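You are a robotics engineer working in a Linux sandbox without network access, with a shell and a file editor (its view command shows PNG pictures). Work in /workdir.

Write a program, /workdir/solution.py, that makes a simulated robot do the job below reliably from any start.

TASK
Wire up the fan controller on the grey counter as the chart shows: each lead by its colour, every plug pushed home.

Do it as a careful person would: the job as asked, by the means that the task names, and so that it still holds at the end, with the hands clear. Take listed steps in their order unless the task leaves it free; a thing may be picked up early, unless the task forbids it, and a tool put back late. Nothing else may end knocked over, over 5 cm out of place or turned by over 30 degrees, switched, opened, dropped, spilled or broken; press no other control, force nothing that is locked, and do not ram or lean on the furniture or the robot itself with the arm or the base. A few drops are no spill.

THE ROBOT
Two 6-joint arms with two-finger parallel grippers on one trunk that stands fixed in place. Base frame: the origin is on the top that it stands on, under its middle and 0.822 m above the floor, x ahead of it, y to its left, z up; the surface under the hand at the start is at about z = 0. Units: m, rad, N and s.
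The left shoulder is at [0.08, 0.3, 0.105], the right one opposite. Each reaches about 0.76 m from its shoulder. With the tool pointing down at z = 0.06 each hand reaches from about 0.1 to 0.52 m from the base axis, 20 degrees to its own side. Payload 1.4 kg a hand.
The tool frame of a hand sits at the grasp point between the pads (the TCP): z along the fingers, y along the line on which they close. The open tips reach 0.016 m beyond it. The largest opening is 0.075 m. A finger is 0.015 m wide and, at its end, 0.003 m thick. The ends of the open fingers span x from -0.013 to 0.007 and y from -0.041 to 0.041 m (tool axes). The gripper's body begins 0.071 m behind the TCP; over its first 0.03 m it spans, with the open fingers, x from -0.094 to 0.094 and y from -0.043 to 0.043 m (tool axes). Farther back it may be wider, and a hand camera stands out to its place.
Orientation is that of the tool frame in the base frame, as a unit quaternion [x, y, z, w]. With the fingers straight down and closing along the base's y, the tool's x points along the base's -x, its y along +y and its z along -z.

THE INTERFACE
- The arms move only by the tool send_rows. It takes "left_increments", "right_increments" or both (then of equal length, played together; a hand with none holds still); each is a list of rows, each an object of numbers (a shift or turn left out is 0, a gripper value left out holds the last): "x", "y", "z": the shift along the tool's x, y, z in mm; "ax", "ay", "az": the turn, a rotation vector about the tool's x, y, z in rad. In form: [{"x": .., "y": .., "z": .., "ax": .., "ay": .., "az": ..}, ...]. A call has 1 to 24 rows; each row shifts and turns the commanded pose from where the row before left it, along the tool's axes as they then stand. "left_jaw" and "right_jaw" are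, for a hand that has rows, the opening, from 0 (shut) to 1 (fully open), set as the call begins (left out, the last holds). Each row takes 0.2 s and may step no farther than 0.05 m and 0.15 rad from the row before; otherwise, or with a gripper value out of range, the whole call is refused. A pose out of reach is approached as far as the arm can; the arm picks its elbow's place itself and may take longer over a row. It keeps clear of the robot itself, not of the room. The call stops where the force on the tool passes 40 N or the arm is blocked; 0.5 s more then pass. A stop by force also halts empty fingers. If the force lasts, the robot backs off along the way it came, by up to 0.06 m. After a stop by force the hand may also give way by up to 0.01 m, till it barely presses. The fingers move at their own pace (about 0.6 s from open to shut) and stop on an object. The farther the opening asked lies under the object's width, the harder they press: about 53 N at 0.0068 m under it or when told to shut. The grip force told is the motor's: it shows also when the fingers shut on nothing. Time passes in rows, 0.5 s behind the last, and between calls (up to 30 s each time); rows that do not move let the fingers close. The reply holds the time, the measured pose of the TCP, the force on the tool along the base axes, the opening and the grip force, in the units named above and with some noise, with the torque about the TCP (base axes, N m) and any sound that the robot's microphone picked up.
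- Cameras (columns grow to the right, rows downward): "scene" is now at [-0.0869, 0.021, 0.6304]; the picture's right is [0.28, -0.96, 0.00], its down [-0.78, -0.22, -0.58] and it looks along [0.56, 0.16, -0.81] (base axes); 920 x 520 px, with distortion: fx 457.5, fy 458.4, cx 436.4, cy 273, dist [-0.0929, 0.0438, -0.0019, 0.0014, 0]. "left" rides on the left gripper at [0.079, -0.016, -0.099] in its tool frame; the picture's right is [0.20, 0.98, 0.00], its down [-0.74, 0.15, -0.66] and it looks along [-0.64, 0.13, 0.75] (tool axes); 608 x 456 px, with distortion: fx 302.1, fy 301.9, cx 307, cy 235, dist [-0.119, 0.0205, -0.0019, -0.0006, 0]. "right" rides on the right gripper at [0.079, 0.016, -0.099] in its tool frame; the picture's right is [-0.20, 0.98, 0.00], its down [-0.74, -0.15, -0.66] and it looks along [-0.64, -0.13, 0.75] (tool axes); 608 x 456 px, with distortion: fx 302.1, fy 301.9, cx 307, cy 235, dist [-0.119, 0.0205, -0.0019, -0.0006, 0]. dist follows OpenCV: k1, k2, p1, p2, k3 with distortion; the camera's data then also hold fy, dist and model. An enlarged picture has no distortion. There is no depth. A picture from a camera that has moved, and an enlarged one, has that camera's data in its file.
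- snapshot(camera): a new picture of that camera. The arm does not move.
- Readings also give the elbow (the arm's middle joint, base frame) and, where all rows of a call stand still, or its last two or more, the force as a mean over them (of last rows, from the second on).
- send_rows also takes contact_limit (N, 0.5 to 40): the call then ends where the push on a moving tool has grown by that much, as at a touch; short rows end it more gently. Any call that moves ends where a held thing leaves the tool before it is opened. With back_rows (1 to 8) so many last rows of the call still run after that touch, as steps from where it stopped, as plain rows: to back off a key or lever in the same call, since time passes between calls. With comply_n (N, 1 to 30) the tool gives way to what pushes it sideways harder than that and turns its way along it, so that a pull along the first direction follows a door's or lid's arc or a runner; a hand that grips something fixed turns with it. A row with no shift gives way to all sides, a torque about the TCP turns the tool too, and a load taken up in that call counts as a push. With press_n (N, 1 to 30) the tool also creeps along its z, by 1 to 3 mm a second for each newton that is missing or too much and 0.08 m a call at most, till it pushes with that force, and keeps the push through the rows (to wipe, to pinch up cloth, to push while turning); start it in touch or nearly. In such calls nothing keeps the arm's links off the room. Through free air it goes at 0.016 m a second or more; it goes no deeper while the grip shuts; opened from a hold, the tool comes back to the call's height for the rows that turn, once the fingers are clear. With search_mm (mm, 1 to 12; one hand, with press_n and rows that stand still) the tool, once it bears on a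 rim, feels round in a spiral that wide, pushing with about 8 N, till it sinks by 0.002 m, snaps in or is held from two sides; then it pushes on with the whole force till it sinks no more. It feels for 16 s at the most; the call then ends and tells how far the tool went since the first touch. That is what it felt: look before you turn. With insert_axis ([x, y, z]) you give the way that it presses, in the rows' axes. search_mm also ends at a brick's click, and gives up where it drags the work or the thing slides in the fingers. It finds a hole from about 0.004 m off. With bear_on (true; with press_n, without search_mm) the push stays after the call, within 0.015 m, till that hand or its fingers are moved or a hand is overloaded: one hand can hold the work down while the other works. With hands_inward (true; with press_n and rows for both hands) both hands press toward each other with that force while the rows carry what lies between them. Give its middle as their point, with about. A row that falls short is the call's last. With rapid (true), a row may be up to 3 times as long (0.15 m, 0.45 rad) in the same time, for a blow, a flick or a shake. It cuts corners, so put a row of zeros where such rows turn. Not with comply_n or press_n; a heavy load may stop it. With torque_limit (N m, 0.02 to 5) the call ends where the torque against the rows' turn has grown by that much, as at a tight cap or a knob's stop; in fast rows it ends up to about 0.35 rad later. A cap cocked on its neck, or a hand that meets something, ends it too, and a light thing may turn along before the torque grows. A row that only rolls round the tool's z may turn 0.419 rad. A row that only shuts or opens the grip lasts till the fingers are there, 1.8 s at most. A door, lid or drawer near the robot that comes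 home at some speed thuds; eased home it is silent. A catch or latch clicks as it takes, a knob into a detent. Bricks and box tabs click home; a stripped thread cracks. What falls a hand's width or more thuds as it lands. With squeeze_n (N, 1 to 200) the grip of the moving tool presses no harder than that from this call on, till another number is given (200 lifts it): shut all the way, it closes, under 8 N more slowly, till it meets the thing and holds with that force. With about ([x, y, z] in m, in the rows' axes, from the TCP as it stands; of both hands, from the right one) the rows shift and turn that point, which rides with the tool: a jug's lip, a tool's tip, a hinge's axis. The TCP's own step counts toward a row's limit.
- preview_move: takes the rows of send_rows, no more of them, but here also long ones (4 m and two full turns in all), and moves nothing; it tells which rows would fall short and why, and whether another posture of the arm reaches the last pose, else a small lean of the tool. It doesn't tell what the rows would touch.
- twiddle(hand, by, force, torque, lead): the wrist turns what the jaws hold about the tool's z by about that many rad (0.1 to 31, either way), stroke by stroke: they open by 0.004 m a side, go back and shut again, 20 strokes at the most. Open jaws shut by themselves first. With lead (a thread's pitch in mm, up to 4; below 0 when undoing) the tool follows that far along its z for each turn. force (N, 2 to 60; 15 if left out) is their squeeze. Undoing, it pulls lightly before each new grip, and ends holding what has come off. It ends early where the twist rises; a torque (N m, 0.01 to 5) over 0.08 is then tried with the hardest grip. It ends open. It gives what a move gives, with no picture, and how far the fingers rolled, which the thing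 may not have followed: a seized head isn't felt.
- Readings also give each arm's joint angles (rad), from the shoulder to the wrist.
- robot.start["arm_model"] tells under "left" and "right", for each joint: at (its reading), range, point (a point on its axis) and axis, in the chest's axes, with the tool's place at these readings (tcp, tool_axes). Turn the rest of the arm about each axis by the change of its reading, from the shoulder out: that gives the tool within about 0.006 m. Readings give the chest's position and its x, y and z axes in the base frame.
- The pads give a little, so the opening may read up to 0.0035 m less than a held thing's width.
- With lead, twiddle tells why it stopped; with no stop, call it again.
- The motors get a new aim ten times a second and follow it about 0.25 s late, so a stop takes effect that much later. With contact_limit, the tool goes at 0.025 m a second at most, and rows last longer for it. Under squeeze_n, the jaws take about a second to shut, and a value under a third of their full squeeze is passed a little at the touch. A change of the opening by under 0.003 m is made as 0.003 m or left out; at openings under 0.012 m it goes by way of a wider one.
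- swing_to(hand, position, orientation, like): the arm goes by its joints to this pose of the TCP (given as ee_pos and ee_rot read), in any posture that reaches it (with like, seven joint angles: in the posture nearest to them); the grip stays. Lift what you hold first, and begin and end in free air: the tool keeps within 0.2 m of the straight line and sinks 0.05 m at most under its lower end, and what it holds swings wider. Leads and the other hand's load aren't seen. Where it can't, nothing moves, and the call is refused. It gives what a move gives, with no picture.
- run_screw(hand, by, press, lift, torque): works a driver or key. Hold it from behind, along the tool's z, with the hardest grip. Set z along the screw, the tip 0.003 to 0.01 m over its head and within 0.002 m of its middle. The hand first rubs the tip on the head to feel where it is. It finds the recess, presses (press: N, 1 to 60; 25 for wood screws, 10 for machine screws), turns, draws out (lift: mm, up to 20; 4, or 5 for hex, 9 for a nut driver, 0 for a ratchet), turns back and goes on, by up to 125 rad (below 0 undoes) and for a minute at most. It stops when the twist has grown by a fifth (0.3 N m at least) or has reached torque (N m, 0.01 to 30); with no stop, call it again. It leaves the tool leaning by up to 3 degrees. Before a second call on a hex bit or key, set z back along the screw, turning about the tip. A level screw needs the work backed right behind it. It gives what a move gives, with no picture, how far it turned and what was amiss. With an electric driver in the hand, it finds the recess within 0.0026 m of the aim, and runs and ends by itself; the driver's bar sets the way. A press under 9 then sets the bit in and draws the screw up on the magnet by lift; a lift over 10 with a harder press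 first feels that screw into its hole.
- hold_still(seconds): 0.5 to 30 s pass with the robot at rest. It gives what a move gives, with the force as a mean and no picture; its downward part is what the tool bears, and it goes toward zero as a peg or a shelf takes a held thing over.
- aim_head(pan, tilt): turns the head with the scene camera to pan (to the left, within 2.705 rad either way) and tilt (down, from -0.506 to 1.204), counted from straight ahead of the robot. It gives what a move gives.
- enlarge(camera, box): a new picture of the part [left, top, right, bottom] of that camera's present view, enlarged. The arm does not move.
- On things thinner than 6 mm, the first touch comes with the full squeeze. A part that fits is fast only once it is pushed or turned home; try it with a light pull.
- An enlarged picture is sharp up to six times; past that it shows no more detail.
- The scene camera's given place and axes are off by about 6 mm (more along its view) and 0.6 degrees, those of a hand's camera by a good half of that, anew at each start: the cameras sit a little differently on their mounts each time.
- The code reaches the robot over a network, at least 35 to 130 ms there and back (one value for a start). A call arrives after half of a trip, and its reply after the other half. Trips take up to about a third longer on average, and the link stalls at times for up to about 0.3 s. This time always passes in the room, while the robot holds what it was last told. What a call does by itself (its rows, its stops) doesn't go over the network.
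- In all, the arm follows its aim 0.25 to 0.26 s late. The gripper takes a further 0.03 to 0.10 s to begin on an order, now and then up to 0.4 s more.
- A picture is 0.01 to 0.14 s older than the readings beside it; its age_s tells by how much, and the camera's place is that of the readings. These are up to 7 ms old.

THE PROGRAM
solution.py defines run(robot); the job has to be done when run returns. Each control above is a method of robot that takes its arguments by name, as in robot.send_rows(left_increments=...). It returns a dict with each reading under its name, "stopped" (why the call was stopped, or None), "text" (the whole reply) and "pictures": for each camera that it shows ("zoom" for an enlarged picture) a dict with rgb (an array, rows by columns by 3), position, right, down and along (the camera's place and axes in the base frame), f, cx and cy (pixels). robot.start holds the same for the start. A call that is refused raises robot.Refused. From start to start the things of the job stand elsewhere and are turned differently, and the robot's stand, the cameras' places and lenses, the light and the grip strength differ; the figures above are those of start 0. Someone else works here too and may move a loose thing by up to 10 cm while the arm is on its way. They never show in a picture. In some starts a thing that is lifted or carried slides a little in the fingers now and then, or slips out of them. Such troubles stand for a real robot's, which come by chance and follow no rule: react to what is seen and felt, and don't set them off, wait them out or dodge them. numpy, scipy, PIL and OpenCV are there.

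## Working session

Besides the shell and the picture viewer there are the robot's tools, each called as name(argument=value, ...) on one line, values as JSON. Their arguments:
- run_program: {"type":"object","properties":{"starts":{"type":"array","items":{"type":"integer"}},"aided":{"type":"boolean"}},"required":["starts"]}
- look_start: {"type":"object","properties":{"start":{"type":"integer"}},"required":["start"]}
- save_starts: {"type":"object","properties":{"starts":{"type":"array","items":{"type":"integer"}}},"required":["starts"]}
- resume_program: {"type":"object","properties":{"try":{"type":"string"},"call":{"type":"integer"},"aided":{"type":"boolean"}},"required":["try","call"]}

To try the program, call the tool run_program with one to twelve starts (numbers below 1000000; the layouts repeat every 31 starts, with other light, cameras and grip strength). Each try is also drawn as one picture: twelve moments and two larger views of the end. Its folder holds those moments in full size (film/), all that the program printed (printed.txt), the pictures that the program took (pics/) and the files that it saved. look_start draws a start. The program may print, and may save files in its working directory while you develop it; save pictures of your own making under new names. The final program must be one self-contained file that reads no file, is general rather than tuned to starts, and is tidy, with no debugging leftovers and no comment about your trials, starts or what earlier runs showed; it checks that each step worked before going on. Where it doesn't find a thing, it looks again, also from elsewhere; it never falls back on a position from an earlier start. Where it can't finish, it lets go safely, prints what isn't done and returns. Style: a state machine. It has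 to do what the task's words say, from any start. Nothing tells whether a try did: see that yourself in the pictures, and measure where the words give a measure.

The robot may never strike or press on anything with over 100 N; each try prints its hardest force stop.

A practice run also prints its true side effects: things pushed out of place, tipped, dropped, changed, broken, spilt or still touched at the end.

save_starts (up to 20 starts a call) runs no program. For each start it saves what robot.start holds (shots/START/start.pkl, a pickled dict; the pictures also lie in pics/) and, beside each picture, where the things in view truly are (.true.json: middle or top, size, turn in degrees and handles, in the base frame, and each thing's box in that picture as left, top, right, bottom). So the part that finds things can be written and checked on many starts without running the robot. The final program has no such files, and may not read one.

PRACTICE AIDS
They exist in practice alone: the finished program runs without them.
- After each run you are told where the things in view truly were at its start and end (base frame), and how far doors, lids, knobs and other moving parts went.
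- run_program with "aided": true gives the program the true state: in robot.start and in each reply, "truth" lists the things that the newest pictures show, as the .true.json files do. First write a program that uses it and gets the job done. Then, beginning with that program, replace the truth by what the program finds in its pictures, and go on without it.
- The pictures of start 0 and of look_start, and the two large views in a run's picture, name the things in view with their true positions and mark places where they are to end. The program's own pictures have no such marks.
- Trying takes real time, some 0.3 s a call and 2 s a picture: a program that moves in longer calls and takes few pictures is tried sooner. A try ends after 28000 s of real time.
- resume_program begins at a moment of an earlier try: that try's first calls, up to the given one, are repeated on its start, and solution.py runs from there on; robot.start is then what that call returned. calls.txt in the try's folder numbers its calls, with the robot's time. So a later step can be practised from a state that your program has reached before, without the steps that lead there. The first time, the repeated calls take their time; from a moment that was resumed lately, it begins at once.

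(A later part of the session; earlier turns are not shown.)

```bash
cd /workdir && cat solution.py && wc -l dev/parts/*.py && cat dev/dbg.py
```

```text
import sys; sys.path.insert(0,'/workdir/dev')
import dbg
def run(robot): dbg.main(robot,shots=('release',),stop=lambda j,n:sum(j.attempts.values())>=32)
  108 dev/parts/00_head.py
   92 dev/parts/10_kin.py
  395 dev/parts/20_vision.py
  149 dev/parts/30_arm.py
  175 dev/parts/40_world.py
  476 dev/parts/50_job.py
 1395 total
"""dev-only tracing: wraps sol's functions, writes log.txt and overlay jpgs into the run folder."""
import time; T0=time.time()
import sys,os,pickle,functools,traceback; sys.path.insert(0,'/workdir/dev')
import numpy as np, cv2, sol
from sol import *
np.set_printoptions(precision=1,suppress=True,linewidth=200)
class G: n=0; calls=0; t=0; job=None; log=None; truth=None; state=''; shots=True; stop=None
def L(*a): print('%4d %4.0f %4.0f'%(G.calls,G.t,time.time()-T0),*a,file=G.log,flush=True)
def mm(v): return np.round(np.asarray(v)*1000,1)
def bgr(V): return np.ascontiguousarray(np.clip(V.rgb,0,255)[:,:,::-1].astype(np.uint8))
def save(im,tag):
    G.n+=1; os.makedirs('dbg',exist_ok=True); cv2.imwrite('dbg/%04d_%s.jpg'%(G.calls,tag),im,[1,88])
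def ln(im,a,b,c=(255,0,255)): cv2.line(im,tuple((a*16).astype(int)),tuple((b*16).astype(int)),c,1,cv2.LINE_AA,4)
class Proxy:
    def __init__(s,r): s._r=r; s.start=r.start; s.Refused=r.Refused
    def __getattr__(s,k):
        f=getattr(s._r,k)
        def g(**a):
            rep=f(**a); G.calls+=1; G.t=rep.get('time',G.t)
            if 'truth' in rep: G.truth=rep['truth']
            if k in('send_rows','swing_to'):
                h=a.get('hand') or ('left' if 'left_increments' in a else 'right')
                ex=[l[:110] for l in rep['text'].split('\n') if not l.startswith(('left_','right_','chest','head pan','time','left joints','right joints'))]
                o={x:(round(v,3) if isinstance(v,float) else v) for x,v in a.items() if not x.endswith('ments') and x not in('hand','position','orientation','like')}
                L('     .',k[:5],h[0],len(a.get(h+'_increments',[])),o or '','p',mm(rep[h+'_ee_pos']),'F',np.array(rep[h+'_wrist_force']),'w',mm(rep[h+'_gripper_width']),ex or '')
            return rep
        return g
def hook(obj,name,after):
    f=getattr(obj,name)
    @functools.wraps(f)
    def g(*a,**k):
        r=f(*a,**k); after(r,*a,**k); return r
    setattr(obj,name,g)
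def desc(p): return (round(float(p.score),2),mm(p.centre).round().astype(int).tolist(),int(np.degrees(p.heading)),int(np.degrees(p.dip)))
def arrow(im,view,p):
    u=view.project([p.centre-p.axis*BODY/2,p.centre+p.axis*BODY/2]).astype(int); cv2.arrowedLine(im,tuple(u[0]),tuple(u[1]),(255,0,255),1,tipLength=0.2); cv2.putText(im,'%.2f'%p.score,tuple(u[1]+[15,0]),0,0.6,(255,0,255),2)
def a_loose(r,c,colour,*a,**k):
    im=bgr(c.view)
    for p in r[:4]: arrow(im,c.view,p)
    L('  plugs',colour,[desc(p) for p in r[:3]]); save(im,'scene')
def a_fit(r,view,mask,colour,*a,**k):
    if G.state in('survey','search'): return
    dump('loose',view,a,r); p=Plug(*r); im=bgr(view); arrow(im,view,p); L('  seen',desc(p),'rise %d'%np.degrees(np.arcsin(r[1][2])),'moved',mm(r[0]-a[0])); save(im,'find')
def dump(tag,view,*a):
    os.makedirs('fits',exist_ok=True); pickle.dump((cv2.imencode('.jpg',bgr(view),[1,96])[1],view.origin,view.axes,view.focal,view.centre,G.job.arm.grey,G.job.colour,a),open('fits/%04d_%s.pkl'%(G.calls,tag),'wb'))
def a_held(r,view,mask,colour,*a,**k):
    dump('held',view,a,r); p,s=r[:2]; im=bgr(view); fr,ax=held_pose(p[None])
    A,B=[c[0] for c in ridge_points(view,*held_pose(p[None]),p[5:],(0,BODY))]
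    for a,b in [*zip(A,B),*zip(A,A[1:]),*zip(B,B[1:])]: ln(im,a,b)
    cv2.circle(im,tuple(view.project(fr[0]+ax[0]*PIN_LENGTH[colour]).astype(int)),2,(0,255,0),-1)
    L('  held %.2f'%s,mm(p[:3]),np.degrees([*p[3:5],wrap(6*p[5])/6])); G.im=im; G.imcall=G.calls; save(im,'held')
def a_ring(r,view,guess,*a,**k):
    dump('ring',view,(guess,*a[:2]),r); c,n,s=r[:3]; im=G.im if G.imcall==G.calls else bgr(view); j=G.job
    for u in view.project(ring_points(c[None],n[None,:2]/n[2],a[0]))[0]: cv2.circle(im,tuple((u*16).astype(int)),14,(0,0,255),-1,cv2.LINE_AA,4)
    R=turn_between(n,UP); L('  ring %.2f'%s,'moved',mm(R@(c-j.arm.place)+j.arm.place-guess),'to_hole',mm(R@(c-j.arm.place-j.axes@j.held.tip)),'F',j.arm.force,'n',np.degrees(n[:2]),'plug',np.degrees(-(R@j.axes@j.held.axis)[:2])); save(im,'held')
def a_cal(r,views): L('  camera',mm(r[0]),round(r[1],2))
def a_panel(r,view): L('  panel',mm(r[0]),np.degrees(r[1]).round(1),round(r[2],2))
hook(Counter,'loose_plugs',a_loose); hook(sol,'fit_loose_plug',a_fit); hook(sol,'fit_held_plug',a_held); hook(sol,'fit_ring',a_ring); hook(sol,'fit_hand_camera',a_cal); hook(sol,'fit_panel',a_panel)
class Stop(Exception): pass
def state(name):
    f=getattr(Job,name)
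    @functools.wraps(f)
    def g(s):
        G.job=s; G.state=name
        if s.counter.origin is not None:
            snap(s,name)
            if G.stop and G.stop(s,name): raise Stop()
        L('==',name,s.colour,s.socket,s.arm.hand if s.arm else '',*(['at',mm(s.plan.plug.centre).round(),'cost %.2f tilt %d roll %d flip %d'%(s.plan.cost,np.degrees(s.plan.grip.tilt),np.degrees(s.plan.grip.roll),s.plan.grip.flipped),(mm(s.plan.rest.centre),int(np.degrees(s.plan.rest.heading))) if s.plan.rest else ''] if name=='pick' else []))
        try: r=f(s)
        except Exception as e:
            L('!!',type(e).__name__,e); raise
        finally:
            if G.shots and name in G.shots: save(bgr(View.of(s.robot.snapshot(camera='scene')['pictures']['scene'])),'after_'+name)
        return r
    setattr(Job,name,g)
for n in 'prepare survey pick lay_down carry back_off stand aim push release recover finish inspect nudge reseat search'.split():
    if hasattr(Job,n): state(n)
def snap(s,name):
    os.makedirs('st',exist_ok=True); c=s.counter
    if getattr(G,'viewid',None)!=id(c.view) and c.view is not None:
        G.viewid=id(c.view); G.viewfile=os.path.abspath('st/view%d.pkl'%G.calls); v=c.view
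        pickle.dump(((cv2.imencode('.jpg',bgr(v),[1,95])[1],v.origin,v.axes,v.focal,v.centre),{k:(np.packbits(v),v.shape) for k,v in c.fixed_colours.items()}),open(G.viewfile,'wb'))
    def lite(v): return View(np.zeros(v.rgb.shape[:2]+(0,),np.uint8),v.origin,v.axes,v.focal,v.centre) if isinstance(v,View) else v
    pickle.dump(dict(calls=G.calls,state=name,hand=s.arm.hand if s.arm else None,view=getattr(G,'viewfile',None),arms={h:{k:lite(v) for k,v in vars(a).items() if k!='robot'} for h,a in s.arms.items()},
        counter={k:lite(v) for k,v in vars(c).items() if k not in('robot','view','maps','fixed_colours')},
        job={k:v for k,v in vars(s).items() if k not in('arms','robot','counter','arm') and not callable(v)}),open('st/%d.pkl'%G.calls,'wb'))
def load_job(robot,resume=None,shots=(),stop=None):
    G.log=open('log.txt','w'); G.shots=shots; G.stop=stop; job=Job.__new__(Job); robot=Proxy(robot)
    if resume:
        run,n=resume; import glob; d=pickle.load(open(glob.glob('/workdir/runs/%s*/st/%d.pkl'%(run,n))[0],'rb')); G.calls=d['calls']
        robot.start=dict(robot.start); robot.start['pictures']=pickle.load(open('/workdir/shots/0/start.pkl','rb'))['pictures']
    job.__init__(robot); G.job=job
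    if resume:
        for h,a in job.arms.items(): vars(a).update(d['arms'][h])
        vars(job.counter).update(d['counter']); vars(job).update(d['job']); job.arm=job.arms.get(d.get('hand'))
        if d.get('view'):
            (j,*cam),fixed=pickle.load(open(d['view'],'rb')); job.counter.view=View(cv2.imdecode(j,1)[:,:,::-1].astype(np.float32),*cam)
        else: fixed=d.get('fixed',{})
        job.counter.fixed_colours={k:np.unpackbits(v)[:s[0]*s[1]].reshape(s)>0 for k,(v,s) in fixed.items()}
        job.prepare=getattr(job,d.get('state','survey'))
    return job
def main(robot,shots=(),stop=None,resume=None):
    job=load_job(robot,resume,shots,stop)
    try: job.run()
    except Stop: print('dev stop')
    except Exception: print(traceback.format_exc()[-1200:])
    print('calls',G.calls,'time',G.t)
def shot(job,tag,point=None,width=200):
    if point is None: V=View.of(job.robot.snapshot(camera='scene')['pictures']['scene'])
    else:
        u=job.counter.lens.project(point); V=enlarge(job.robot,'scene',[u[0]-width/2,u[1]-width*.375,u[0]+width/2,u[1]+width*.375])
    save(bgr(V),tag)
```

```bash
cd /workdir && cat dev/parts/00_head.py dev/parts/10_kin.py dev/parts/20_vision.py
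```

```text
"""Wires the fan controller: each plug is picked up, stood upright in the fingers and pushed into its socket."""
import re
from dataclasses import dataclass, replace
from itertools import permutations, product

import cv2
import numpy as np
from numpy.linalg import norm
from scipy.spatial.transform import Rotation

# The chart, in an order that keeps the finished arches of cable on the far side of the working arm.
WIRING = [("red", "controller POWER", "battery POWER"), ("blue", "controller FAN", "blower FAN"),
          ("white", "controller ALARM", "buzzer ALARM"), ("green", "controller MEAT", "hub MEAT"),
          ("yellow", "controller PIT", "hub PIT"), ("orange", "battery LIGHT", "grill LIGHT")]

# The leads: hue range in degrees, and the measures of their plugs.
HUES = {"red": (-14, 12), "orange": (17, 35), "yellow": (39, 76), "green": (115, 160), "blue": (205, 240)}
PIN_LENGTH = {"yellow": 0.014, "green": 0.014, "white": 0.014, "blue": 0.010, "red": 0.010, "orange": 0.010}
PIN_RADIUS = {"yellow": 0.00175, "green": 0.00175, "white": 0.00175, "blue": 0.00275, "red": 0.00275, "orange": 0.00275}
BODY, RADIUS, CORNER_RADIUS = 0.028, 0.0056, 0.006
BOOT = [(-0.0295, 0.0038), (-0.037, 0.0029)]  # two places along the boot, from the body's front, and its radii there
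TETHER = 0.35  # how far from its seated end a lead's free plug may be taken

# The screwed-down devices, measured from the controller's middle socket: sockets (x, y), blocks (x0, x1, y0, y1, top).
RING_RADIUS, TOP = 0.0095, 0.040
SOCKETS = {
    "controller PIT": (0, 0.1), "controller MEAT": (0, 0.05), "controller ALARM": (0, 0),
    "controller FAN": (0, -0.05), "controller POWER": (0, -0.1),
    "hub PIT": (0.1825, 0.249), "hub MEAT": (0.1825, 0.193), "buzzer ALARM": (0.1825, 0.0705),
    "blower FAN": (0.1825, -0.0595), "battery POWER": (0.1825, -0.1915), "battery LIGHT": (0.1825, -0.2475),
    "grill LIGHT": (0.1825, -0.369)}
CASES = np.array([(-0.034, 0.075, -0.124, 0.124, TOP), (0.149, 0.222, 0.162, 0.279, TOP),
                  (0.149, 0.222, 0.033, 0.107, TOP), (0.149, 0.222, -0.099, -0.018, TOP),
                  (0.149, 0.222, -0.278, -0.160, TOP), (0.149, 0.222, -0.405, -0.331, TOP)])
TABS = np.array([(0.008, 0.032, -0.146, 0.146, 0.005), (0.173, 0.198, -0.427, 0.301, 0.005)])
BACKDROP = np.array([(0.230, 0.290, 0.239, 0.259, 0.135), (0.230, 0.290, 0.183, 0.203, 0.135),  # probes
                     (0.222, 0.262, 0.048, 0.092, 0.07), (0.222, 0.295, -0.138, -0.020, 0.045),  # beacon, blower
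                     (0.220, 0.290, -0.379, -0.359, 0.14), (0.265, 0.325, -0.397, -0.341, 0.135),  # lamp
                     (0.285, 0.400, -0.300, 0.220, 0.50)])  # chart

# The robot: links, joint ranges, and what stands on the counter (base frame).
SIDE = {"left": 1, "right": -1}
UPPER_ARM, FOREARM, FOREARM_BEND, WRIST, HAND = 0.264, 0.2522, 0.2403, 0.074, np.array([0.044, 0.0, 0.166])
JOINT_LOW = np.array([-2.58, -1.535, 0.55, -1.535, -1.535, -2.059])
JOINT_HIGH = np.array([2.58, 2.059, 3.054, 1.535, 1.535, 2.059])
WRIST_STIFFNESS = np.array([13.0, 11.0, 9.0])
JOINT_LAG = np.array([2.0, 5.0, 4.0, 9.0, 9.0, 8.0]) / 1000  # how far friction leaves a joint behind its command
PARK = {"left": np.array([1.45, 0.25, 1.1, 1.3, 0.0, 0.0]), "right": np.array([-0.9, -0.2, 1.5, 1.4, 0.0, 0.0])}
ROBOT_FEET = np.array([(0.0, 0.125, 0.24, 0.36, 0.165), (0.0, 0.125, -0.36, -0.24, 0.165),
                       (0.02, 0.10, 0.20, 0.40, 0.02), (0.02, 0.10, -0.40, -0.20, 0.02),
                       (-0.10, 0.07, -0.07, 0.07, 0.70)])

# The hand (tool frame): edges of an open finger, balls (x, y, z, radius) that fill a finger and the rest.
FINGER_EDGES = np.array([
    [[0.0045, 0.0373, 0.0158], [-0.0036, 0.0373, 0.0159]], [[-0.0033, 0.0373, 0.0164], [-0.0134, 0.0375, 0.0061]],
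    [[0.0072, 0.0368, 0.0152], [0.0070, 0.0387, -0.0199]], [[0.0072, 0.0402, 0.0144], [0.0069, 0.0442, -0.0069]]])
FINGER_BALLS = np.vstack([[(0.001, 0.002, 0.011, 0.004), (0.001, 0.004, -0.020, 0.006), (-0.003, 0.012, -0.050, 0.012)],
                          np.linspace((-0.012, 0.002, 0.001, 0.004), (-0.086, 0.008, -0.068, 0.006), 7)])
HAND_BALLS = np.array([(x, y, -0.092, 0.02) for x in (-0.074, -0.044, -0.012) for y in (-0.023, 0.023)]
                      + [(-0.044, 0, -0.13, 0.04), (-0.044, 0, -0.18, 0.04), (0.04, 0, -0.11, 0.02),
                         (0.088, -0.012, -0.11, 0.02), (0.088, 0.012, -0.11, 0.02)])
PINCH = np.array([0.001, 0.0, 0.011])  # where the pads hold a plug
REACH = 0.021  # how far the plug's body is to stand out from there
FULL_OPENING, PICK_OPENING = 0.075, 0.020
LIGHT_GRIP, FIRM_GRIP = 1.5, 200
PICK_ANGLES = np.radians([35, 46, 57, 66, 76])  # between the fingers and a plug as it is taken
PICK_ROLLS = (0, 0.25, -0.25)
INSERT_TILTS = np.radians(np.arange(11, 37, 3))
STEEPEST_TILT, GREATEST_LEAN = np.radians([40, 34])

# How far off a held plug may be from the expected reach, offset, side, angle and slew.
DOUBT_TAKEN = np.array([0.005, 0.002, 0.0012, 0.10, 0.04])
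DOUBT_FIRM = np.array([0.002, 0.002, 0.0010, 0.04, 0.02])
DOUBT_SLIPPED = np.array([0.007, 0.005, 0.0012, 0.60, 0.04])

# How far off a socket's ring may be from where it is expected: across the view, along it and in lean.
RING_SOUGHT, RING_NEARED, RING_KNOWN = (0.026, 0.015, 0.14), (0.007, 0.006, 0.04), (0.007, 0.002, 0.012)

UP = np.array([0.0, 0.0, 1.0])


class Setback(Exception):
    """A step did not work; the job goes on from a fresh look."""


def unit(vectors):
    return vectors / np.maximum(norm(vectors, axis=-1, keepdims=True), 1e-12)


def ramp(values, zero, one):
    return np.clip((values - zero) / (one - zero), 0, 1)


def wrap(angle):
    return (angle + np.pi) % (2 * np.pi) - np.pi


def lattice(*values):
    """Every combination of these values, one to a row."""
    return np.stack(np.meshgrid(*values), axis=-1).reshape(-1, len(values))


def bearing(vector):
    return np.arctan2(vector[1], vector[0])


def direction(heading, rise=0.0):
    return np.stack([np.cos(heading) * np.cos(rise), np.sin(heading) * np.cos(rise), np.sin(rise) + 0 * heading], axis=-1)


# --------------------------------------------------------------------------- kinematics

def about(axis, angle):
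    """Rotation about the x (0), y (1) or z (2) axis."""
    i, j = (axis + 1) % 3, (axis + 2) % 3
    matrix = np.eye(3)
    matrix[i, i] = matrix[j, j] = np.cos(angle)
    matrix[j, i], matrix[i, j] = np.sin(angle), -np.sin(angle)
    return matrix


def turn_between(start, end):
    """The shortest rotation that takes one direction to another."""
    axis = np.cross(start, end)
    return Rotation.from_rotvec(unit(axis) * np.arctan2(norm(axis), start @ end)).as_matrix()


def tool_axes(heading, tilt):
    """Fingers down with the camera's side toward heading; a positive tilt raises the camera."""
    return about(2, heading) @ about(1, -tilt) @ about(0, np.pi)


def shoulder(hand):
    return np.array([0.06, 0.3 * SIDE[hand], 0.105])


def forward(hand, joints):
    swing, lift, elbow, pitch, yaw, roll = joints
    reach = sum(length * np.array([np.sin(angle), 0, np.cos(angle)]) for length, angle in (
        (UPPER_ARM, lift), (FOREARM, lift + elbow - FOREARM_BEND), (WRIST, lift + elbow + pitch)))
    axes = about(2, swing) @ about(1, lift + elbow + pitch) @ about(0, yaw) @ about(2, roll)
    return shoulder(hand) + about(2, swing) @ (reach + [0.02, 0, 0]) + axes @ HAND, axes


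def inverse(hand, place, axes, spare=0.0):
    """Joint angles for a tool pose, or None unless every joint has that much to spare."""
    wrist = place - axes @ HAND - shoulder(hand)
    swing = bearing(wrist)
    local = about(2, -swing) @ axes
    pitch = np.arctan2(local[0, 2], local[2, 2]) % (2 * np.pi)
    out, up = norm(wrist[:2]) - 0.02 - WRIST * np.sin(pitch), wrist[2] - WRIST * np.cos(pitch)
    cosine = (out ** 2 + up ** 2 - UPPER_ARM ** 2 - FOREARM ** 2) / (2 * UPPER_ARM * FOREARM)
    if abs(cosine) > 1 or norm(wrist[:2]) < 0.07:
        return None
    bend = np.arccos(cosine)
    lift = np.arctan2(out, up) - np.arctan2(FOREARM * np.sin(bend), UPPER_ARM + FOREARM * cosine)
    joints = np.array([swing, lift, bend + FOREARM_BEND, pitch - lift - bend - FOREARM_BEND,
                       np.arcsin(np.clip(-local[1, 2], -1, 1)), np.arctan2(local[1, 0], local[1, 1])])
    return joints if np.all((joints > JOINT_LOW + spare) & (joints < JOINT_HIGH - spare)) else None


def jacobian(hand, joints, point):
    """How a point of the tool moves with each joint."""
    places = np.array([place + axes @ point for place, axes in (
        forward(hand, joints + 1e-5 * step) for step in np.eye(7, 6))])
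    return (places[:6] - places[6]).T / 1e-5


def moved(hand, joints, place):
    """The same arm with its tool at this place, by the shoulder and the elbow alone."""
    joints = joints.copy()
    for _ in range(6):
        slopes = jacobian(hand, joints, np.zeros(3))[:, :3]
        joints[:3] += np.clip(np.linalg.lstsq(slopes, place - forward(hand, joints)[0], rcond=None)[0], -0.3, 0.3)
        joints = np.clip(joints, JOINT_LOW + 0.02, JOINT_HIGH - 0.02)
    return joints


def at_height(hand, joints, height):
    return moved(hand, joints, np.array([*forward(hand, joints)[0][:2], height]))


def steps_through(postures, count):
    """Postures at even steps along the straight lines of the joints through these ones."""
    return [start + (end - start) * part / count for start, end in zip(postures, postures[1:])
            for part in range(count)] + [postures[-1]]


def hand_balls(place, axes, opening):
    """Centres and radii of balls that fill the hand."""
    finger = FINGER_BALLS + [0, opening / 2, 0, 0]
    balls = np.vstack([finger, finger * [1, -1, 1, 1], HAND_BALLS])
    return place + balls[:, :3] @ axes.T, balls[:, 3]


def block_distance(points, blocks):
    """Distance of each point from the nearest block."""
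    low = np.column_stack([blocks[:, 0], blocks[:, 2], -np.ones(len(blocks))])
    outside = np.maximum(low - points[..., None, :], points[..., None, :] - blocks[:, [1, 3, 4]])
    return (norm(np.maximum(outside, 0), axis=-1) + np.minimum(outside.max(axis=-1), 0)).min(axis=-1)


# --------------------------------------------------------------------------- pictures

class View:
    """A picture with its pinhole camera."""

    def __init__(self, rgb, origin, axes, focal, centre):
        self.rgb, self.origin, self.axes = rgb, np.array(origin, float), np.array(axes, float)
        self.focal, self.centre = float(focal), np.array(centre, float)

    @classmethod
    def of(cls, picture):
        return cls(np.asarray(picture["rgb"], np.float32), picture["position"],
                   [picture["right"], picture["down"], picture["along"]],
                   picture["f"], (picture["cx"], picture["cy"]))

    def project(self, points):
        local = (np.asarray(points, float) - self.origin) @ self.axes.T
        return self.centre + self.focal * local[..., :2] / np.maximum(local[..., 2:], 1e-3)

    def ray(self, pixels):
        flat = (np.asarray(pixels, float) - self.centre) / self.focal
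        return unit(flat @ self.axes[:2] + self.axes[2])

    def at_height(self, pixels, height):
        ray = self.ray(pixels)
        return self.origin + ray * (height - self.origin[2]) / np.minimum(ray[..., 2:], -1e-3)

    def scale(self, point):
        """Pixels to a metre at this point."""
        return self.focal / max((point - self.origin) @ self.axes[2], 0.02)

    def shows(self, points, border=0):
        pixels = self.project(points)
        return np.all((pixels > border) & (pixels < np.array(self.rgb.shape[1::-1]) - border), axis=-1)

    def around(self, point, half):
        """The part of the picture within half pixels of a point."""
        left, top = corner = np.maximum(self.project(point).astype(int) - half, 0)
        return View(self.rgb[top:top + 2 * half, left:left + 2 * half], self.origin, self.axes, self.focal,
                    self.centre - corner)

    def colour_map(self, colour, grey, shaded=False):
        """How much each pixel looks like that lead (0 to 1); grey is the counter's colour in this camera."""
        rgb = np.minimum(cv2.GaussianBlur(self.rgb, (0, 0), 0.7) / grey, 255 / grey.max()).astype(np.float32)
        hue, saturation, value = cv2.split(cv2.cvtColor(rgb, cv2.COLOR_RGB2HSV))
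        if colour == "white":
            if shaded:
                return ramp(value, 0.15, 0.3) * ramp(saturation, 0.45, 0.3)
            return ramp(rgb.mean(axis=2), 1.14, 1.36) * ramp(saturation, 0.30, 0.20)
        low, high = HUES[colour]
        hue = (hue + 60) % 360 - 60
        return (ramp(hue, low - 3, low + 2) * ramp(hue, high + 3, high - 2)
                * ramp(saturation * np.maximum(value, 1), 0.2, 0.4) * ramp(value, 0.2, 0.4))

    def edge_map(self, floor=0.035):
        """Edge tensors (xx, xy, yy) that reach 1 on any clear edge, faint or strong."""
        image = cv2.GaussianBlur(np.sqrt(self.rgb + 10), (0, 0), 1.2)
        dx, dy = (cv2.Sobel(image, cv2.CV_32F, i, 1 - i, scale=0.125) for i in (1, 0))
        tensor = np.dstack([(a * b).mean(axis=2) for a, b in ((dx, dx), (dx, dy), (dy, dy))])
        strongest = cv2.dilate(tensor[..., 0] + tensor[..., 2], np.ones((7, 7), np.uint8))
        return tensor / (strongest + floor ** 2)[..., None]


def stitch(views):
    """One view from several overlapping enlargements of the same camera, brought to the first one's exposure."""
    focal = views[0].focal
    low = np.min([-view.centre / view.focal for view in views], axis=0)
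    high = np.max([(np.array(view.rgb.shape[1::-1]) - view.centre) / view.focal for view in views], axis=0)
    width, height = ((high - low) * focal).astype(int)
    rgb = np.zeros((height, width, 3), np.float32)
    for view in views:
        scale = focal / view.focal
        placing = np.column_stack([scale * np.eye(2), -low * focal - scale * view.centre])
        part = cv2.warpAffine(view.rgb + 1, placing, (width, height), borderValue=(np.nan,) * 3)
        inside = np.isfinite(part[..., 0])
        shared = inside & (rgb[..., 0] > 0)
        rgb[inside] = part[inside] * (np.median(rgb[shared] / part[shared], axis=0) if shared.any() else 1)
    return View(rgb, views[0].origin, views[0].axes, focal, -low * focal)


def sample(image, pixels):
    flat = pixels.reshape(len(pixels), -1, 2).astype(np.float32)
    return cv2.remap(image, flat, None, cv2.INTER_LINEAR).reshape(pixels.shape[:-1] + image.shape[2:])


def widen(edges, sigma):
    """An edge map whose edges are felt from farther off."""
    return cv2.GaussianBlur(edges, (0, 0), sigma) * np.hypot(1, sigma / 1.2) if sigma else edges


def edge_support(edges, starts, ends, count):
    """Mean edge strength along image segments, counting only edges that run along them."""
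    steps = (np.arange(count)[:, None] + 0.5) / count
    tensor = sample(edges, starts[..., None, :] + (ends - starts)[..., None, :] * steps).mean(axis=-2)
    dx, dy = np.moveaxis(unit(ends - starts), -1, 0)
< truncated lines 298-330 >
...s * unit(view.origin - centres), axis=1)[:, None]
    stretch = 1 / np.sqrt(np.maximum(1 - slant ** 2, 0.15))
    along, cap = np.linspace(-1, 1, 6) * (BODY / 2 - 0.002), np.array([-0.7, 0, 0.7])

    def colour(lengthwise, across, depth=0.0):
        lengthwise, across, depth = (np.broadcast_to(part, np.broadcast(lengthwise, across, depth, slant).shape)
                                     for part in (lengthwise, across, depth))
        points = (centres[:, None] + lengthwise[..., None] * axes[:, None]
                  + across[..., None] * side[:, None] + depth[..., None] * toward[:, None])
        return sample(mask, view.project(points)).mean(axis=1)

    def end(sign, shift):
        bulge = -sign * np.sign(slant) * np.sqrt(1 - cap ** 2) * RADIUS
        return sign * (BODY / 2 + shift * stretch), cap * RADIUS, bulge

    flanks = [colour(along, sign * (RADIUS - gap)) - colour(along, sign * (RADIUS + gap)) for sign in (1, -1)]
    front = colour(*end(1, -gap)) - colour(*end(1, gap))
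    shoulders = colour(*end(-1, -gap)) - sum(colour(-BODY / 2 - (gap + 0.002) * stretch, sign * (RADIUS + 0.0003))
                                             for sign in (1, -1)) / 2
    tail = colour(-BODY / 2 - np.array([0.004, 0.008, 0.012, 0.016]), 0.0)
    nose = colour(BODY / 2 + RADIUS * abs(slant) * stretch + np.array([0.004, 0.008]), 0.0)
    return (1.5 * sum(flanks) + 1.5 * front + shoulders + 1.5 * tail + colour(along, 0.0) - 0.7 * nose) / 8


def find_plugs(view, mask, resting_place, depth_doubt=0.002):
    """All plug-shaped parts of a colour map, best first, as (score, centre, axis).

    resting_place(pixel) tells where a plug seen at that pixel would lie.
    """
    thickness = cv2.distanceTransform((mask > 0.4).astype(np.uint8), cv2.DIST_L2, 5)
    smooth = cv2.GaussianBlur(thickness, (0, 0), 1.5)
    rows, columns = np.nonzero((smooth >= cv2.dilate(smooth, np.ones((5, 5), np.uint8))) & (thickness > 2))
    seeds = []
    for index in np.argsort(-thickness[rows, columns]):
        place = resting_place(np.array([columns[index], rows[index]]))
        if place is None or not 0.0031 < thickness[rows[index], columns[index]] / view.scale(place) < 0.011:
            continue
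        if len(seeds) < 40 and all(norm(place - other) > 0.009 for other in seeds):
            seeds.append(place)
    heading, rise, shift = (grid.ravel() for grid in np.meshgrid(
        np.radians(np.arange(0, 360, 10)), [0, -0.6, -1.1], np.linspace(-0.009, 0.009, 7)))
    found = []
    for seed in seeds:
        axes = direction(heading, rise)
        centres = seed + shift[:, None] * axes
        scores = outline_score(view, mask, centres, axes, 0.002) + 0.05 * rise
        best = scores.argmax()
        if scores[best] < 0.45:
            continue
        basis = np.vstack([view.axes[:2], unit(seed - view.origin)])

        def score(trials, gap):
            return (outline_score(view, mask, centres[best] + trials[:, :3] @ basis, direction(*trials[:, 3:].T), gap)
                    - 0.01 * (trials[:, 2] / depth_doubt) ** 2 - 0.08 * abs(trials[:, 4]))

        pose = [0, 0, 0, heading[best], rise[best]]
        pose, _ = climb(lambda t: score(t, 0.0014), pose, [0.002, 0.002, depth_doubt, 0.12, 0.2], 6, 100)
        value = score(pose[None], 0.0018)[0]
        pose, _ = climb(lambda t: score(t, 0.0007), pose, [0.0007, 0.0007, depth_doubt / 2, 0.04, 0.1], 6, 100)
        found.append((value, centres[best] + pose[:3] @ basis, direction(*pose[3:])))
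    found.sort(key=lambda plug: -plug[0])
    distinct = []
    for plug in found:
        if all(norm(view.project(plug[1]) - view.project(other[1])) > 0.0095 * view.scale(plug[1])
               for other in distinct):
            distinct.append(plug)
    return distinct


def fit_hand_camera(views):
    """Where a hand camera truly sits (tool frame), from the edges of the open fingers; also the fit's score."""
    edges = sum(view.edge_map() for view in views) / len(views)
    lines = np.concatenate([FINGER_EDGES, FINGER_EDGES * [1, -1, 1]])

    def score(shifts, edges):
        ends = views[0].project(lines - shifts[:, None, None, :])
        return edge_support(edges, ends[:, :, 0], ends[:, :, 1], 12).mean(axis=1)

    grid = lattice(*[np.linspace(-0.012, 0.012, 21)] * 3)
    fits = [climb(lambda shifts: score(shifts, edges), shift, [0.0007] * 3, 6, 80)
            for shift in grid[np.argsort(-score(grid, widen(edges, 3)))[:8]]]
    shift, value = max(fits, key=lambda fit: fit[1])
    return views[0].origin + shift, value


def ridge_points(view, fronts, axes, rolls, behind):
    """The picture's points of a plug's four nearest ridges, at these distances behind its front."""
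    side, toward = facing_frame(view, fronts, axes)
    turns = (wrap(6 * rolls[:, None]) / 6 + np.arange(4) * np.pi / 3)[..., None]
    corners = fronts[:, None] + CORNER_RADIUS * (np.cos(turns) * side[:, None] + np.sin(turns) * toward[:, None])
    return [view.project(corners - length * axes[:, None]) for length in behind]


def plug_edges(view, edges, colour, fronts, axes, rolls, bare):
    """How well a plug's sides (so far as they are bare), ridges, ends, pin and boot lie on edges, and none on its faces."""
    front, near, farther, middle, back = ridge_points(view, fronts, axes, rolls, (0, 0.002, 0.0035, bare * BODY, BODY))
    sideways = facing_frame(view, fronts, axes)[0][:, None] * [[1], [-1]]
    root, tip, heel, tail = (view.project((fronts + along * axes)[:, None] + radius * sideways) for along, radius in (
        (0.3 * PIN_LENGTH[colour], PIN_RADIUS[colour]), (PIN_LENGTH[colour] - 0.002, PIN_RADIUS[colour]), *BOOT))

    def lengthwise(starts, ends):
        return edge_support(edges, starts, ends, 10).mean(axis=1)

    def crosswise(corners):
        return np.average(edge_support(edges, corners[:, :3], corners[:, 1:], 6), axis=1,
                          weights=norm(np.diff(corners, axis=1), axis=-1) + 1e-6)

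    return (2 * lengthwise(front[:, ::3], middle[:, ::3]) + 1.5 * lengthwise(front[:, 1:3], back[:, 1:3])
            + lengthwise(root, tip) + 2.5 * crosswise(front) + bare * (1.8 * crosswise(back) + lengthwise(heel, tail))
            - 1.2 * np.maximum(crosswise(near), crosswise(farther))) / (7 + 2.8 * bare)


def plug_likeness(view, edges, mask, colour, fronts, axes, rolls, bare, gap=0.0012):
    """How well a plug fits a close picture: its edges, its colour, and how sharply that ends at its sides and front."""
    side, toward = facing_frame(view, fronts, axes)
    slant = np.sign(np.sum(axes * (view.origin - fronts), axis=1))[:, None]
    along, across = np.tile([0.15, 0.45, 0.75], 2) * bare * BODY, np.repeat([1, -1], 3)
    cap = np.array([-0.8, -0.55, 0.55, 0.8])

    def tint(lengthwise, sideways, depth):
        points = (fronts[:, None] + lengthwise[:, None] * axes[:, None]
                  + sideways[:, None] * side[:, None] + depth[..., None] * toward[:, None])
        return sample(mask, view.project(points)).mean(axis=1)

    bulge = -slant * np.sqrt(1 - cap ** 2) * RADIUS
    sides = tint(-along, across * (RADIUS - gap), 0 * along) - tint(-along, across * (RADIUS + gap), 0 * along)
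    front = tint(0 * cap - gap, cap * RADIUS, bulge) - tint(0 * cap + gap, cap * RADIUS, bulge)
    face = tint(-np.array([gap, gap, *along[:3]]), np.array([-0.2, 0.2, 0, 0, 0]) * RADIUS, np.full(5, RADIUS))
    shape = plug_edges(view, edges, colour, fronts, axes, rolls, bare)
    return shape + 0.4 * np.maximum((sides + front) / 2, shape) + 0.4 * (face - 1)


def fit_loose_plug(view, mask, colour, centre, axis, reach, turn, depth_doubt):
    """Centre, axis and score of the plug that lies within reach of centre and within a turn of axis."""
    edges, sight = view.edge_map(), unit(centre - view.origin)
    coarse, wide = (widen(edges, size * view.scale(centre)) for size in (0.001, 0.0005))

    def pose(trials):
        return centre + trials[:, :3] @ [[1, 0, 0], [0, 1, 0], sight], direction(*trials[:, 3:5].T)

    def likeness(trials, edges):
        centres, axes = pose(trials)
        return plug_likeness(view, edges, mask, colour, centres + BODY / 2 * axes, axes, trials[:, 5], 1)

    def score(trials, edges):
        return (likeness(trials, edges) - 0.02 * (trials[:, 2] / depth_doubt) ** 2 - 0.15 * abs(trials[:, 4])
                - 2 * norm(trials[:, :2], axis=1))

    span = np.arange(-reach, reach, 0.0017)
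    grid = lattice(span, span, [0], bearing(axis) + np.arange(-turn, turn + 0.01, 0.15), [0, -0.6], [0.25])
    grid = grid[(norm(grid[:, :2], axis=1) < reach) & (sample(mask, view.project(pose(grid)[0][None]))[0] > 0.3)]
    if not len(grid):
        return centre, axis, 0
    scores = np.concatenate([score(part, coarse) for part in np.array_split(grid, 1 + len(grid) // 4000)])
    fits = []
    for _ in range(4):
        trial = grid[scores.argmax()]
        scores[norm((grid - trial) * [1, 1, 0, 0.01, 0.01, 0], axis=1) < 0.004] = -1
        trial, _ = climb(lambda t: score(t, wide), trial, [0.001, 0.001, depth_doubt, 0.07, 0.2, 0.3], 8, 120)
        fits.append(climb(lambda t: score(t, edges), trial, [0.0003, 0.0003, depth_doubt / 3, 0.015, 0.07, 0.08], 8, 120))
        if fits[-1][1] > 0.85:
            break
    trial = max(fits, key=lambda fit: fit[1])[0][None]
    return *(part[0] for part in pose(trial)), likeness(trial, edges)[0]


def held_pose(trials):
    """Front face centre and axis (tool frame) of a plug in the fingers, from reach, offset, side, angle and slew."""
    reach, offset, side, angle, slew = trials.T[:5]
    axes = unit(np.stack([np.sin(angle), slew, np.cos(angle)], axis=-1))
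    across = np.stack([np.cos(angle), 0 * angle, -np.sin(angle)], axis=-1)
    return PINCH + reach[:, None] * axes + offset[:, None] * across + side[:, None] * [0, 1, 0], axes


def fit_held_plug(view, mask, colour, usual, doubt):
    """Pose parameters of the plug in the fingers (view in the tool frame), and the fit's score.

    The usual pose is kept unless the picture speaks against it.
    """
    edges = view.edge_map()
    wide = widen(edges, 3)

    def likeness(trials, edges):
        return plug_likeness(view, edges, mask, colour, *held_pose(trials), trials[:, 5], 0.4)

    def score(trials, edges):
        return likeness(trials, edges) - 0.02 * (((trials - usual)[:, :5] / doubt) ** 2).sum(axis=1)

    def refine(pose):
        pose, _ = climb(lambda t: score(t, wide), pose, [0.0012, 0.0015, 0.0006, min(doubt[3], 0.1), 0.02, 0.15], 8)
        return climb(lambda t: score(t, edges), pose, [0.0005, 0.0008, 0.0002, 0.04, 0.01, 0.05], 10)

    fits = [(usual, score(usual[None], edges)[0] + 0.04), refine(usual)]
    if fits[1][1] < 0.75:
        trials = usual + np.random.default_rng(1).standard_normal((8000, 6)) * [*doubt * [1.3, 0.7, 0.7, 1, 0.7], 1]
        fits += [refine(trial) for trial in trials[np.argsort(-score(trials, widen(edges, 5)))[:2]]]
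    pose = max(fits, key=lambda fit: fit[1])[0]
    return pose, likeness(pose[None], edges)[0]


# --------------------------------------------------------------------------- sockets in pictures

def ring_points(centres, leans, radius, count=48):
    turns = np.linspace(0, 2 * np.pi, count, endpoint=False)
    flat = np.stack([np.cos(turns), np.sin(turns)], axis=-1) * radius
    return centres[:, None] + np.concatenate([np.broadcast_to(flat, (len(centres), count, 2)),
                                              -(leans @ flat.T)[..., None]], axis=-1)


def fit_ring(view, guess, radius, doubt, hidden):
    """Centre and upward normal of the socket's ring near guess, and the share of its rim that was seen.

    doubt tells how far off the guess may be across the view, along it and in lean; hidden marks the held plug's pixels.
    """
    edges = view.edge_map(0.02) * ~hidden[..., None]
    blue = np.log(cv2.GaussianBlur(view.rgb[..., 2], (0, 0), 1.5) + 20)
    basis = np.vstack([view.axes[:2], unit(guess - view.origin)])
    reach, depth, lean = doubt

    def score(trials, edges, gap):
        centres, leans = guess + trials[:, :3] @ basis, trials[:, 3:]
        rim, inner, outer = (view.project(ring_points(centres, leans, radius + shift)) for shift in (0, -gap, gap))
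        tangent = unit(np.roll(rim, -1, axis=1) - np.roll(rim, 1, axis=1))
        brighter = ramp(sample(blue, inner) - sample(blue, outer), 0, 0.05)
        seen = (edge_support(edges, rim - tangent, rim + tangent, 1) * (0.3 + 0.7 * brighter)).mean(axis=1)
        return seen - 0.02 * ((trials[:, 2:] / [depth, lean, lean]) ** 2).sum(axis=1)

    span = np.arange(-reach, reach, 0.0007)
    grid = lattice(span, span, [-depth, 0, depth] if depth > 0.01 else [0], [0], [0])
    wide = widen(edges, 0.0006 * view.scale(guess))
    scores = np.concatenate([score(part, wide, 0.0015) for part in np.array_split(grid, 1 + len(grid) // 8000)])
    spread, fits = np.array([0.0005, 0.0005, depth / 2, lean / 2, lean / 2]), []
    for _ in range(3):
        pose = grid[scores.argmax()]
        scores[norm(grid[:, :2] - pose[:2], axis=1) < 0.004] = -1
        pose, _ = climb(lambda t: score(t, wide, 0.0012), pose, spread, 6, 120)
        fits.append(climb(lambda t: score(t, edges, 0.0008), pose, 0.4 * spread, 10, 120))
        if fits[-1][1] > 0.6:
            break
    pose, value = max(fits, key=lambda fit: fit[1])
    return guess + pose[:3] @ basis, unit(np.array([*pose[3:], 1])), value


def fit_panel(view):
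    """Place of the controller's middle socket, the turn of the panel and the fit's score, from the scene picture."""
    step = 0.001
    xs, ys = np.arange(0.15, 0.72, step), np.arange(-0.45, 0.70, step)
    plane = np.stack(np.broadcast_arrays(xs[:, None], ys, TOP), axis=-1)
    top_view = sample(view.rgb.min(axis=2), view.project(plane))
    radius = np.hypot(*np.mgrid[-13:14, -13:14]) * step
    ring = (ramp(radius, RING_RADIUS + 0.0007, RING_RADIUS - 0.0007) * ramp(radius, 0.001, 0.004)).astype(np.float32)
    likeness = np.maximum(np.pad(cv2.matchTemplate(top_view, ring, cv2.TM_CCOEFF_NORMED), 13), 0) ** 2
    layout = np.array(list(SOCKETS.values()))

    def score(trials, image):
        cos, sin = trials[:, 3:] * np.cos(trials[:, 2:3]), trials[:, 3:] * np.sin(trials[:, 2:3])
        x = trials[:, :1] + cos * layout[:, 0] - sin * layout[:, 1]
        y = trials[:, 1:2] + sin * layout[:, 0] + cos * layout[:, 1]
        return sample(image, np.stack([y - ys[0], x - xs[0]], axis=-1) / step).mean(axis=1)

    grid = lattice(np.arange(0.18, 0.48, 0.004), np.arange(-0.05, 0.40, 0.004), np.linspace(-0.2, 0.2, 21), [1])
    wide = cv2.GaussianBlur(cv2.dilate(likeness, np.ones((5, 5), np.uint8)), (0, 0), 2)
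    scores = np.concatenate([score(part, wide) for part in np.array_split(grid, 10)])
    pose, _ = climb(lambda trials: score(trials, wide), grid[scores.argmax()], [0.002, 0.002, 0.01, 0.01], 6)
    pose, value = climb(lambda trials: score(trials, likeness), pose, [0.001, 0.001, 0.004, 0.004], 8)
    return pose[:2], pose[2], value
```

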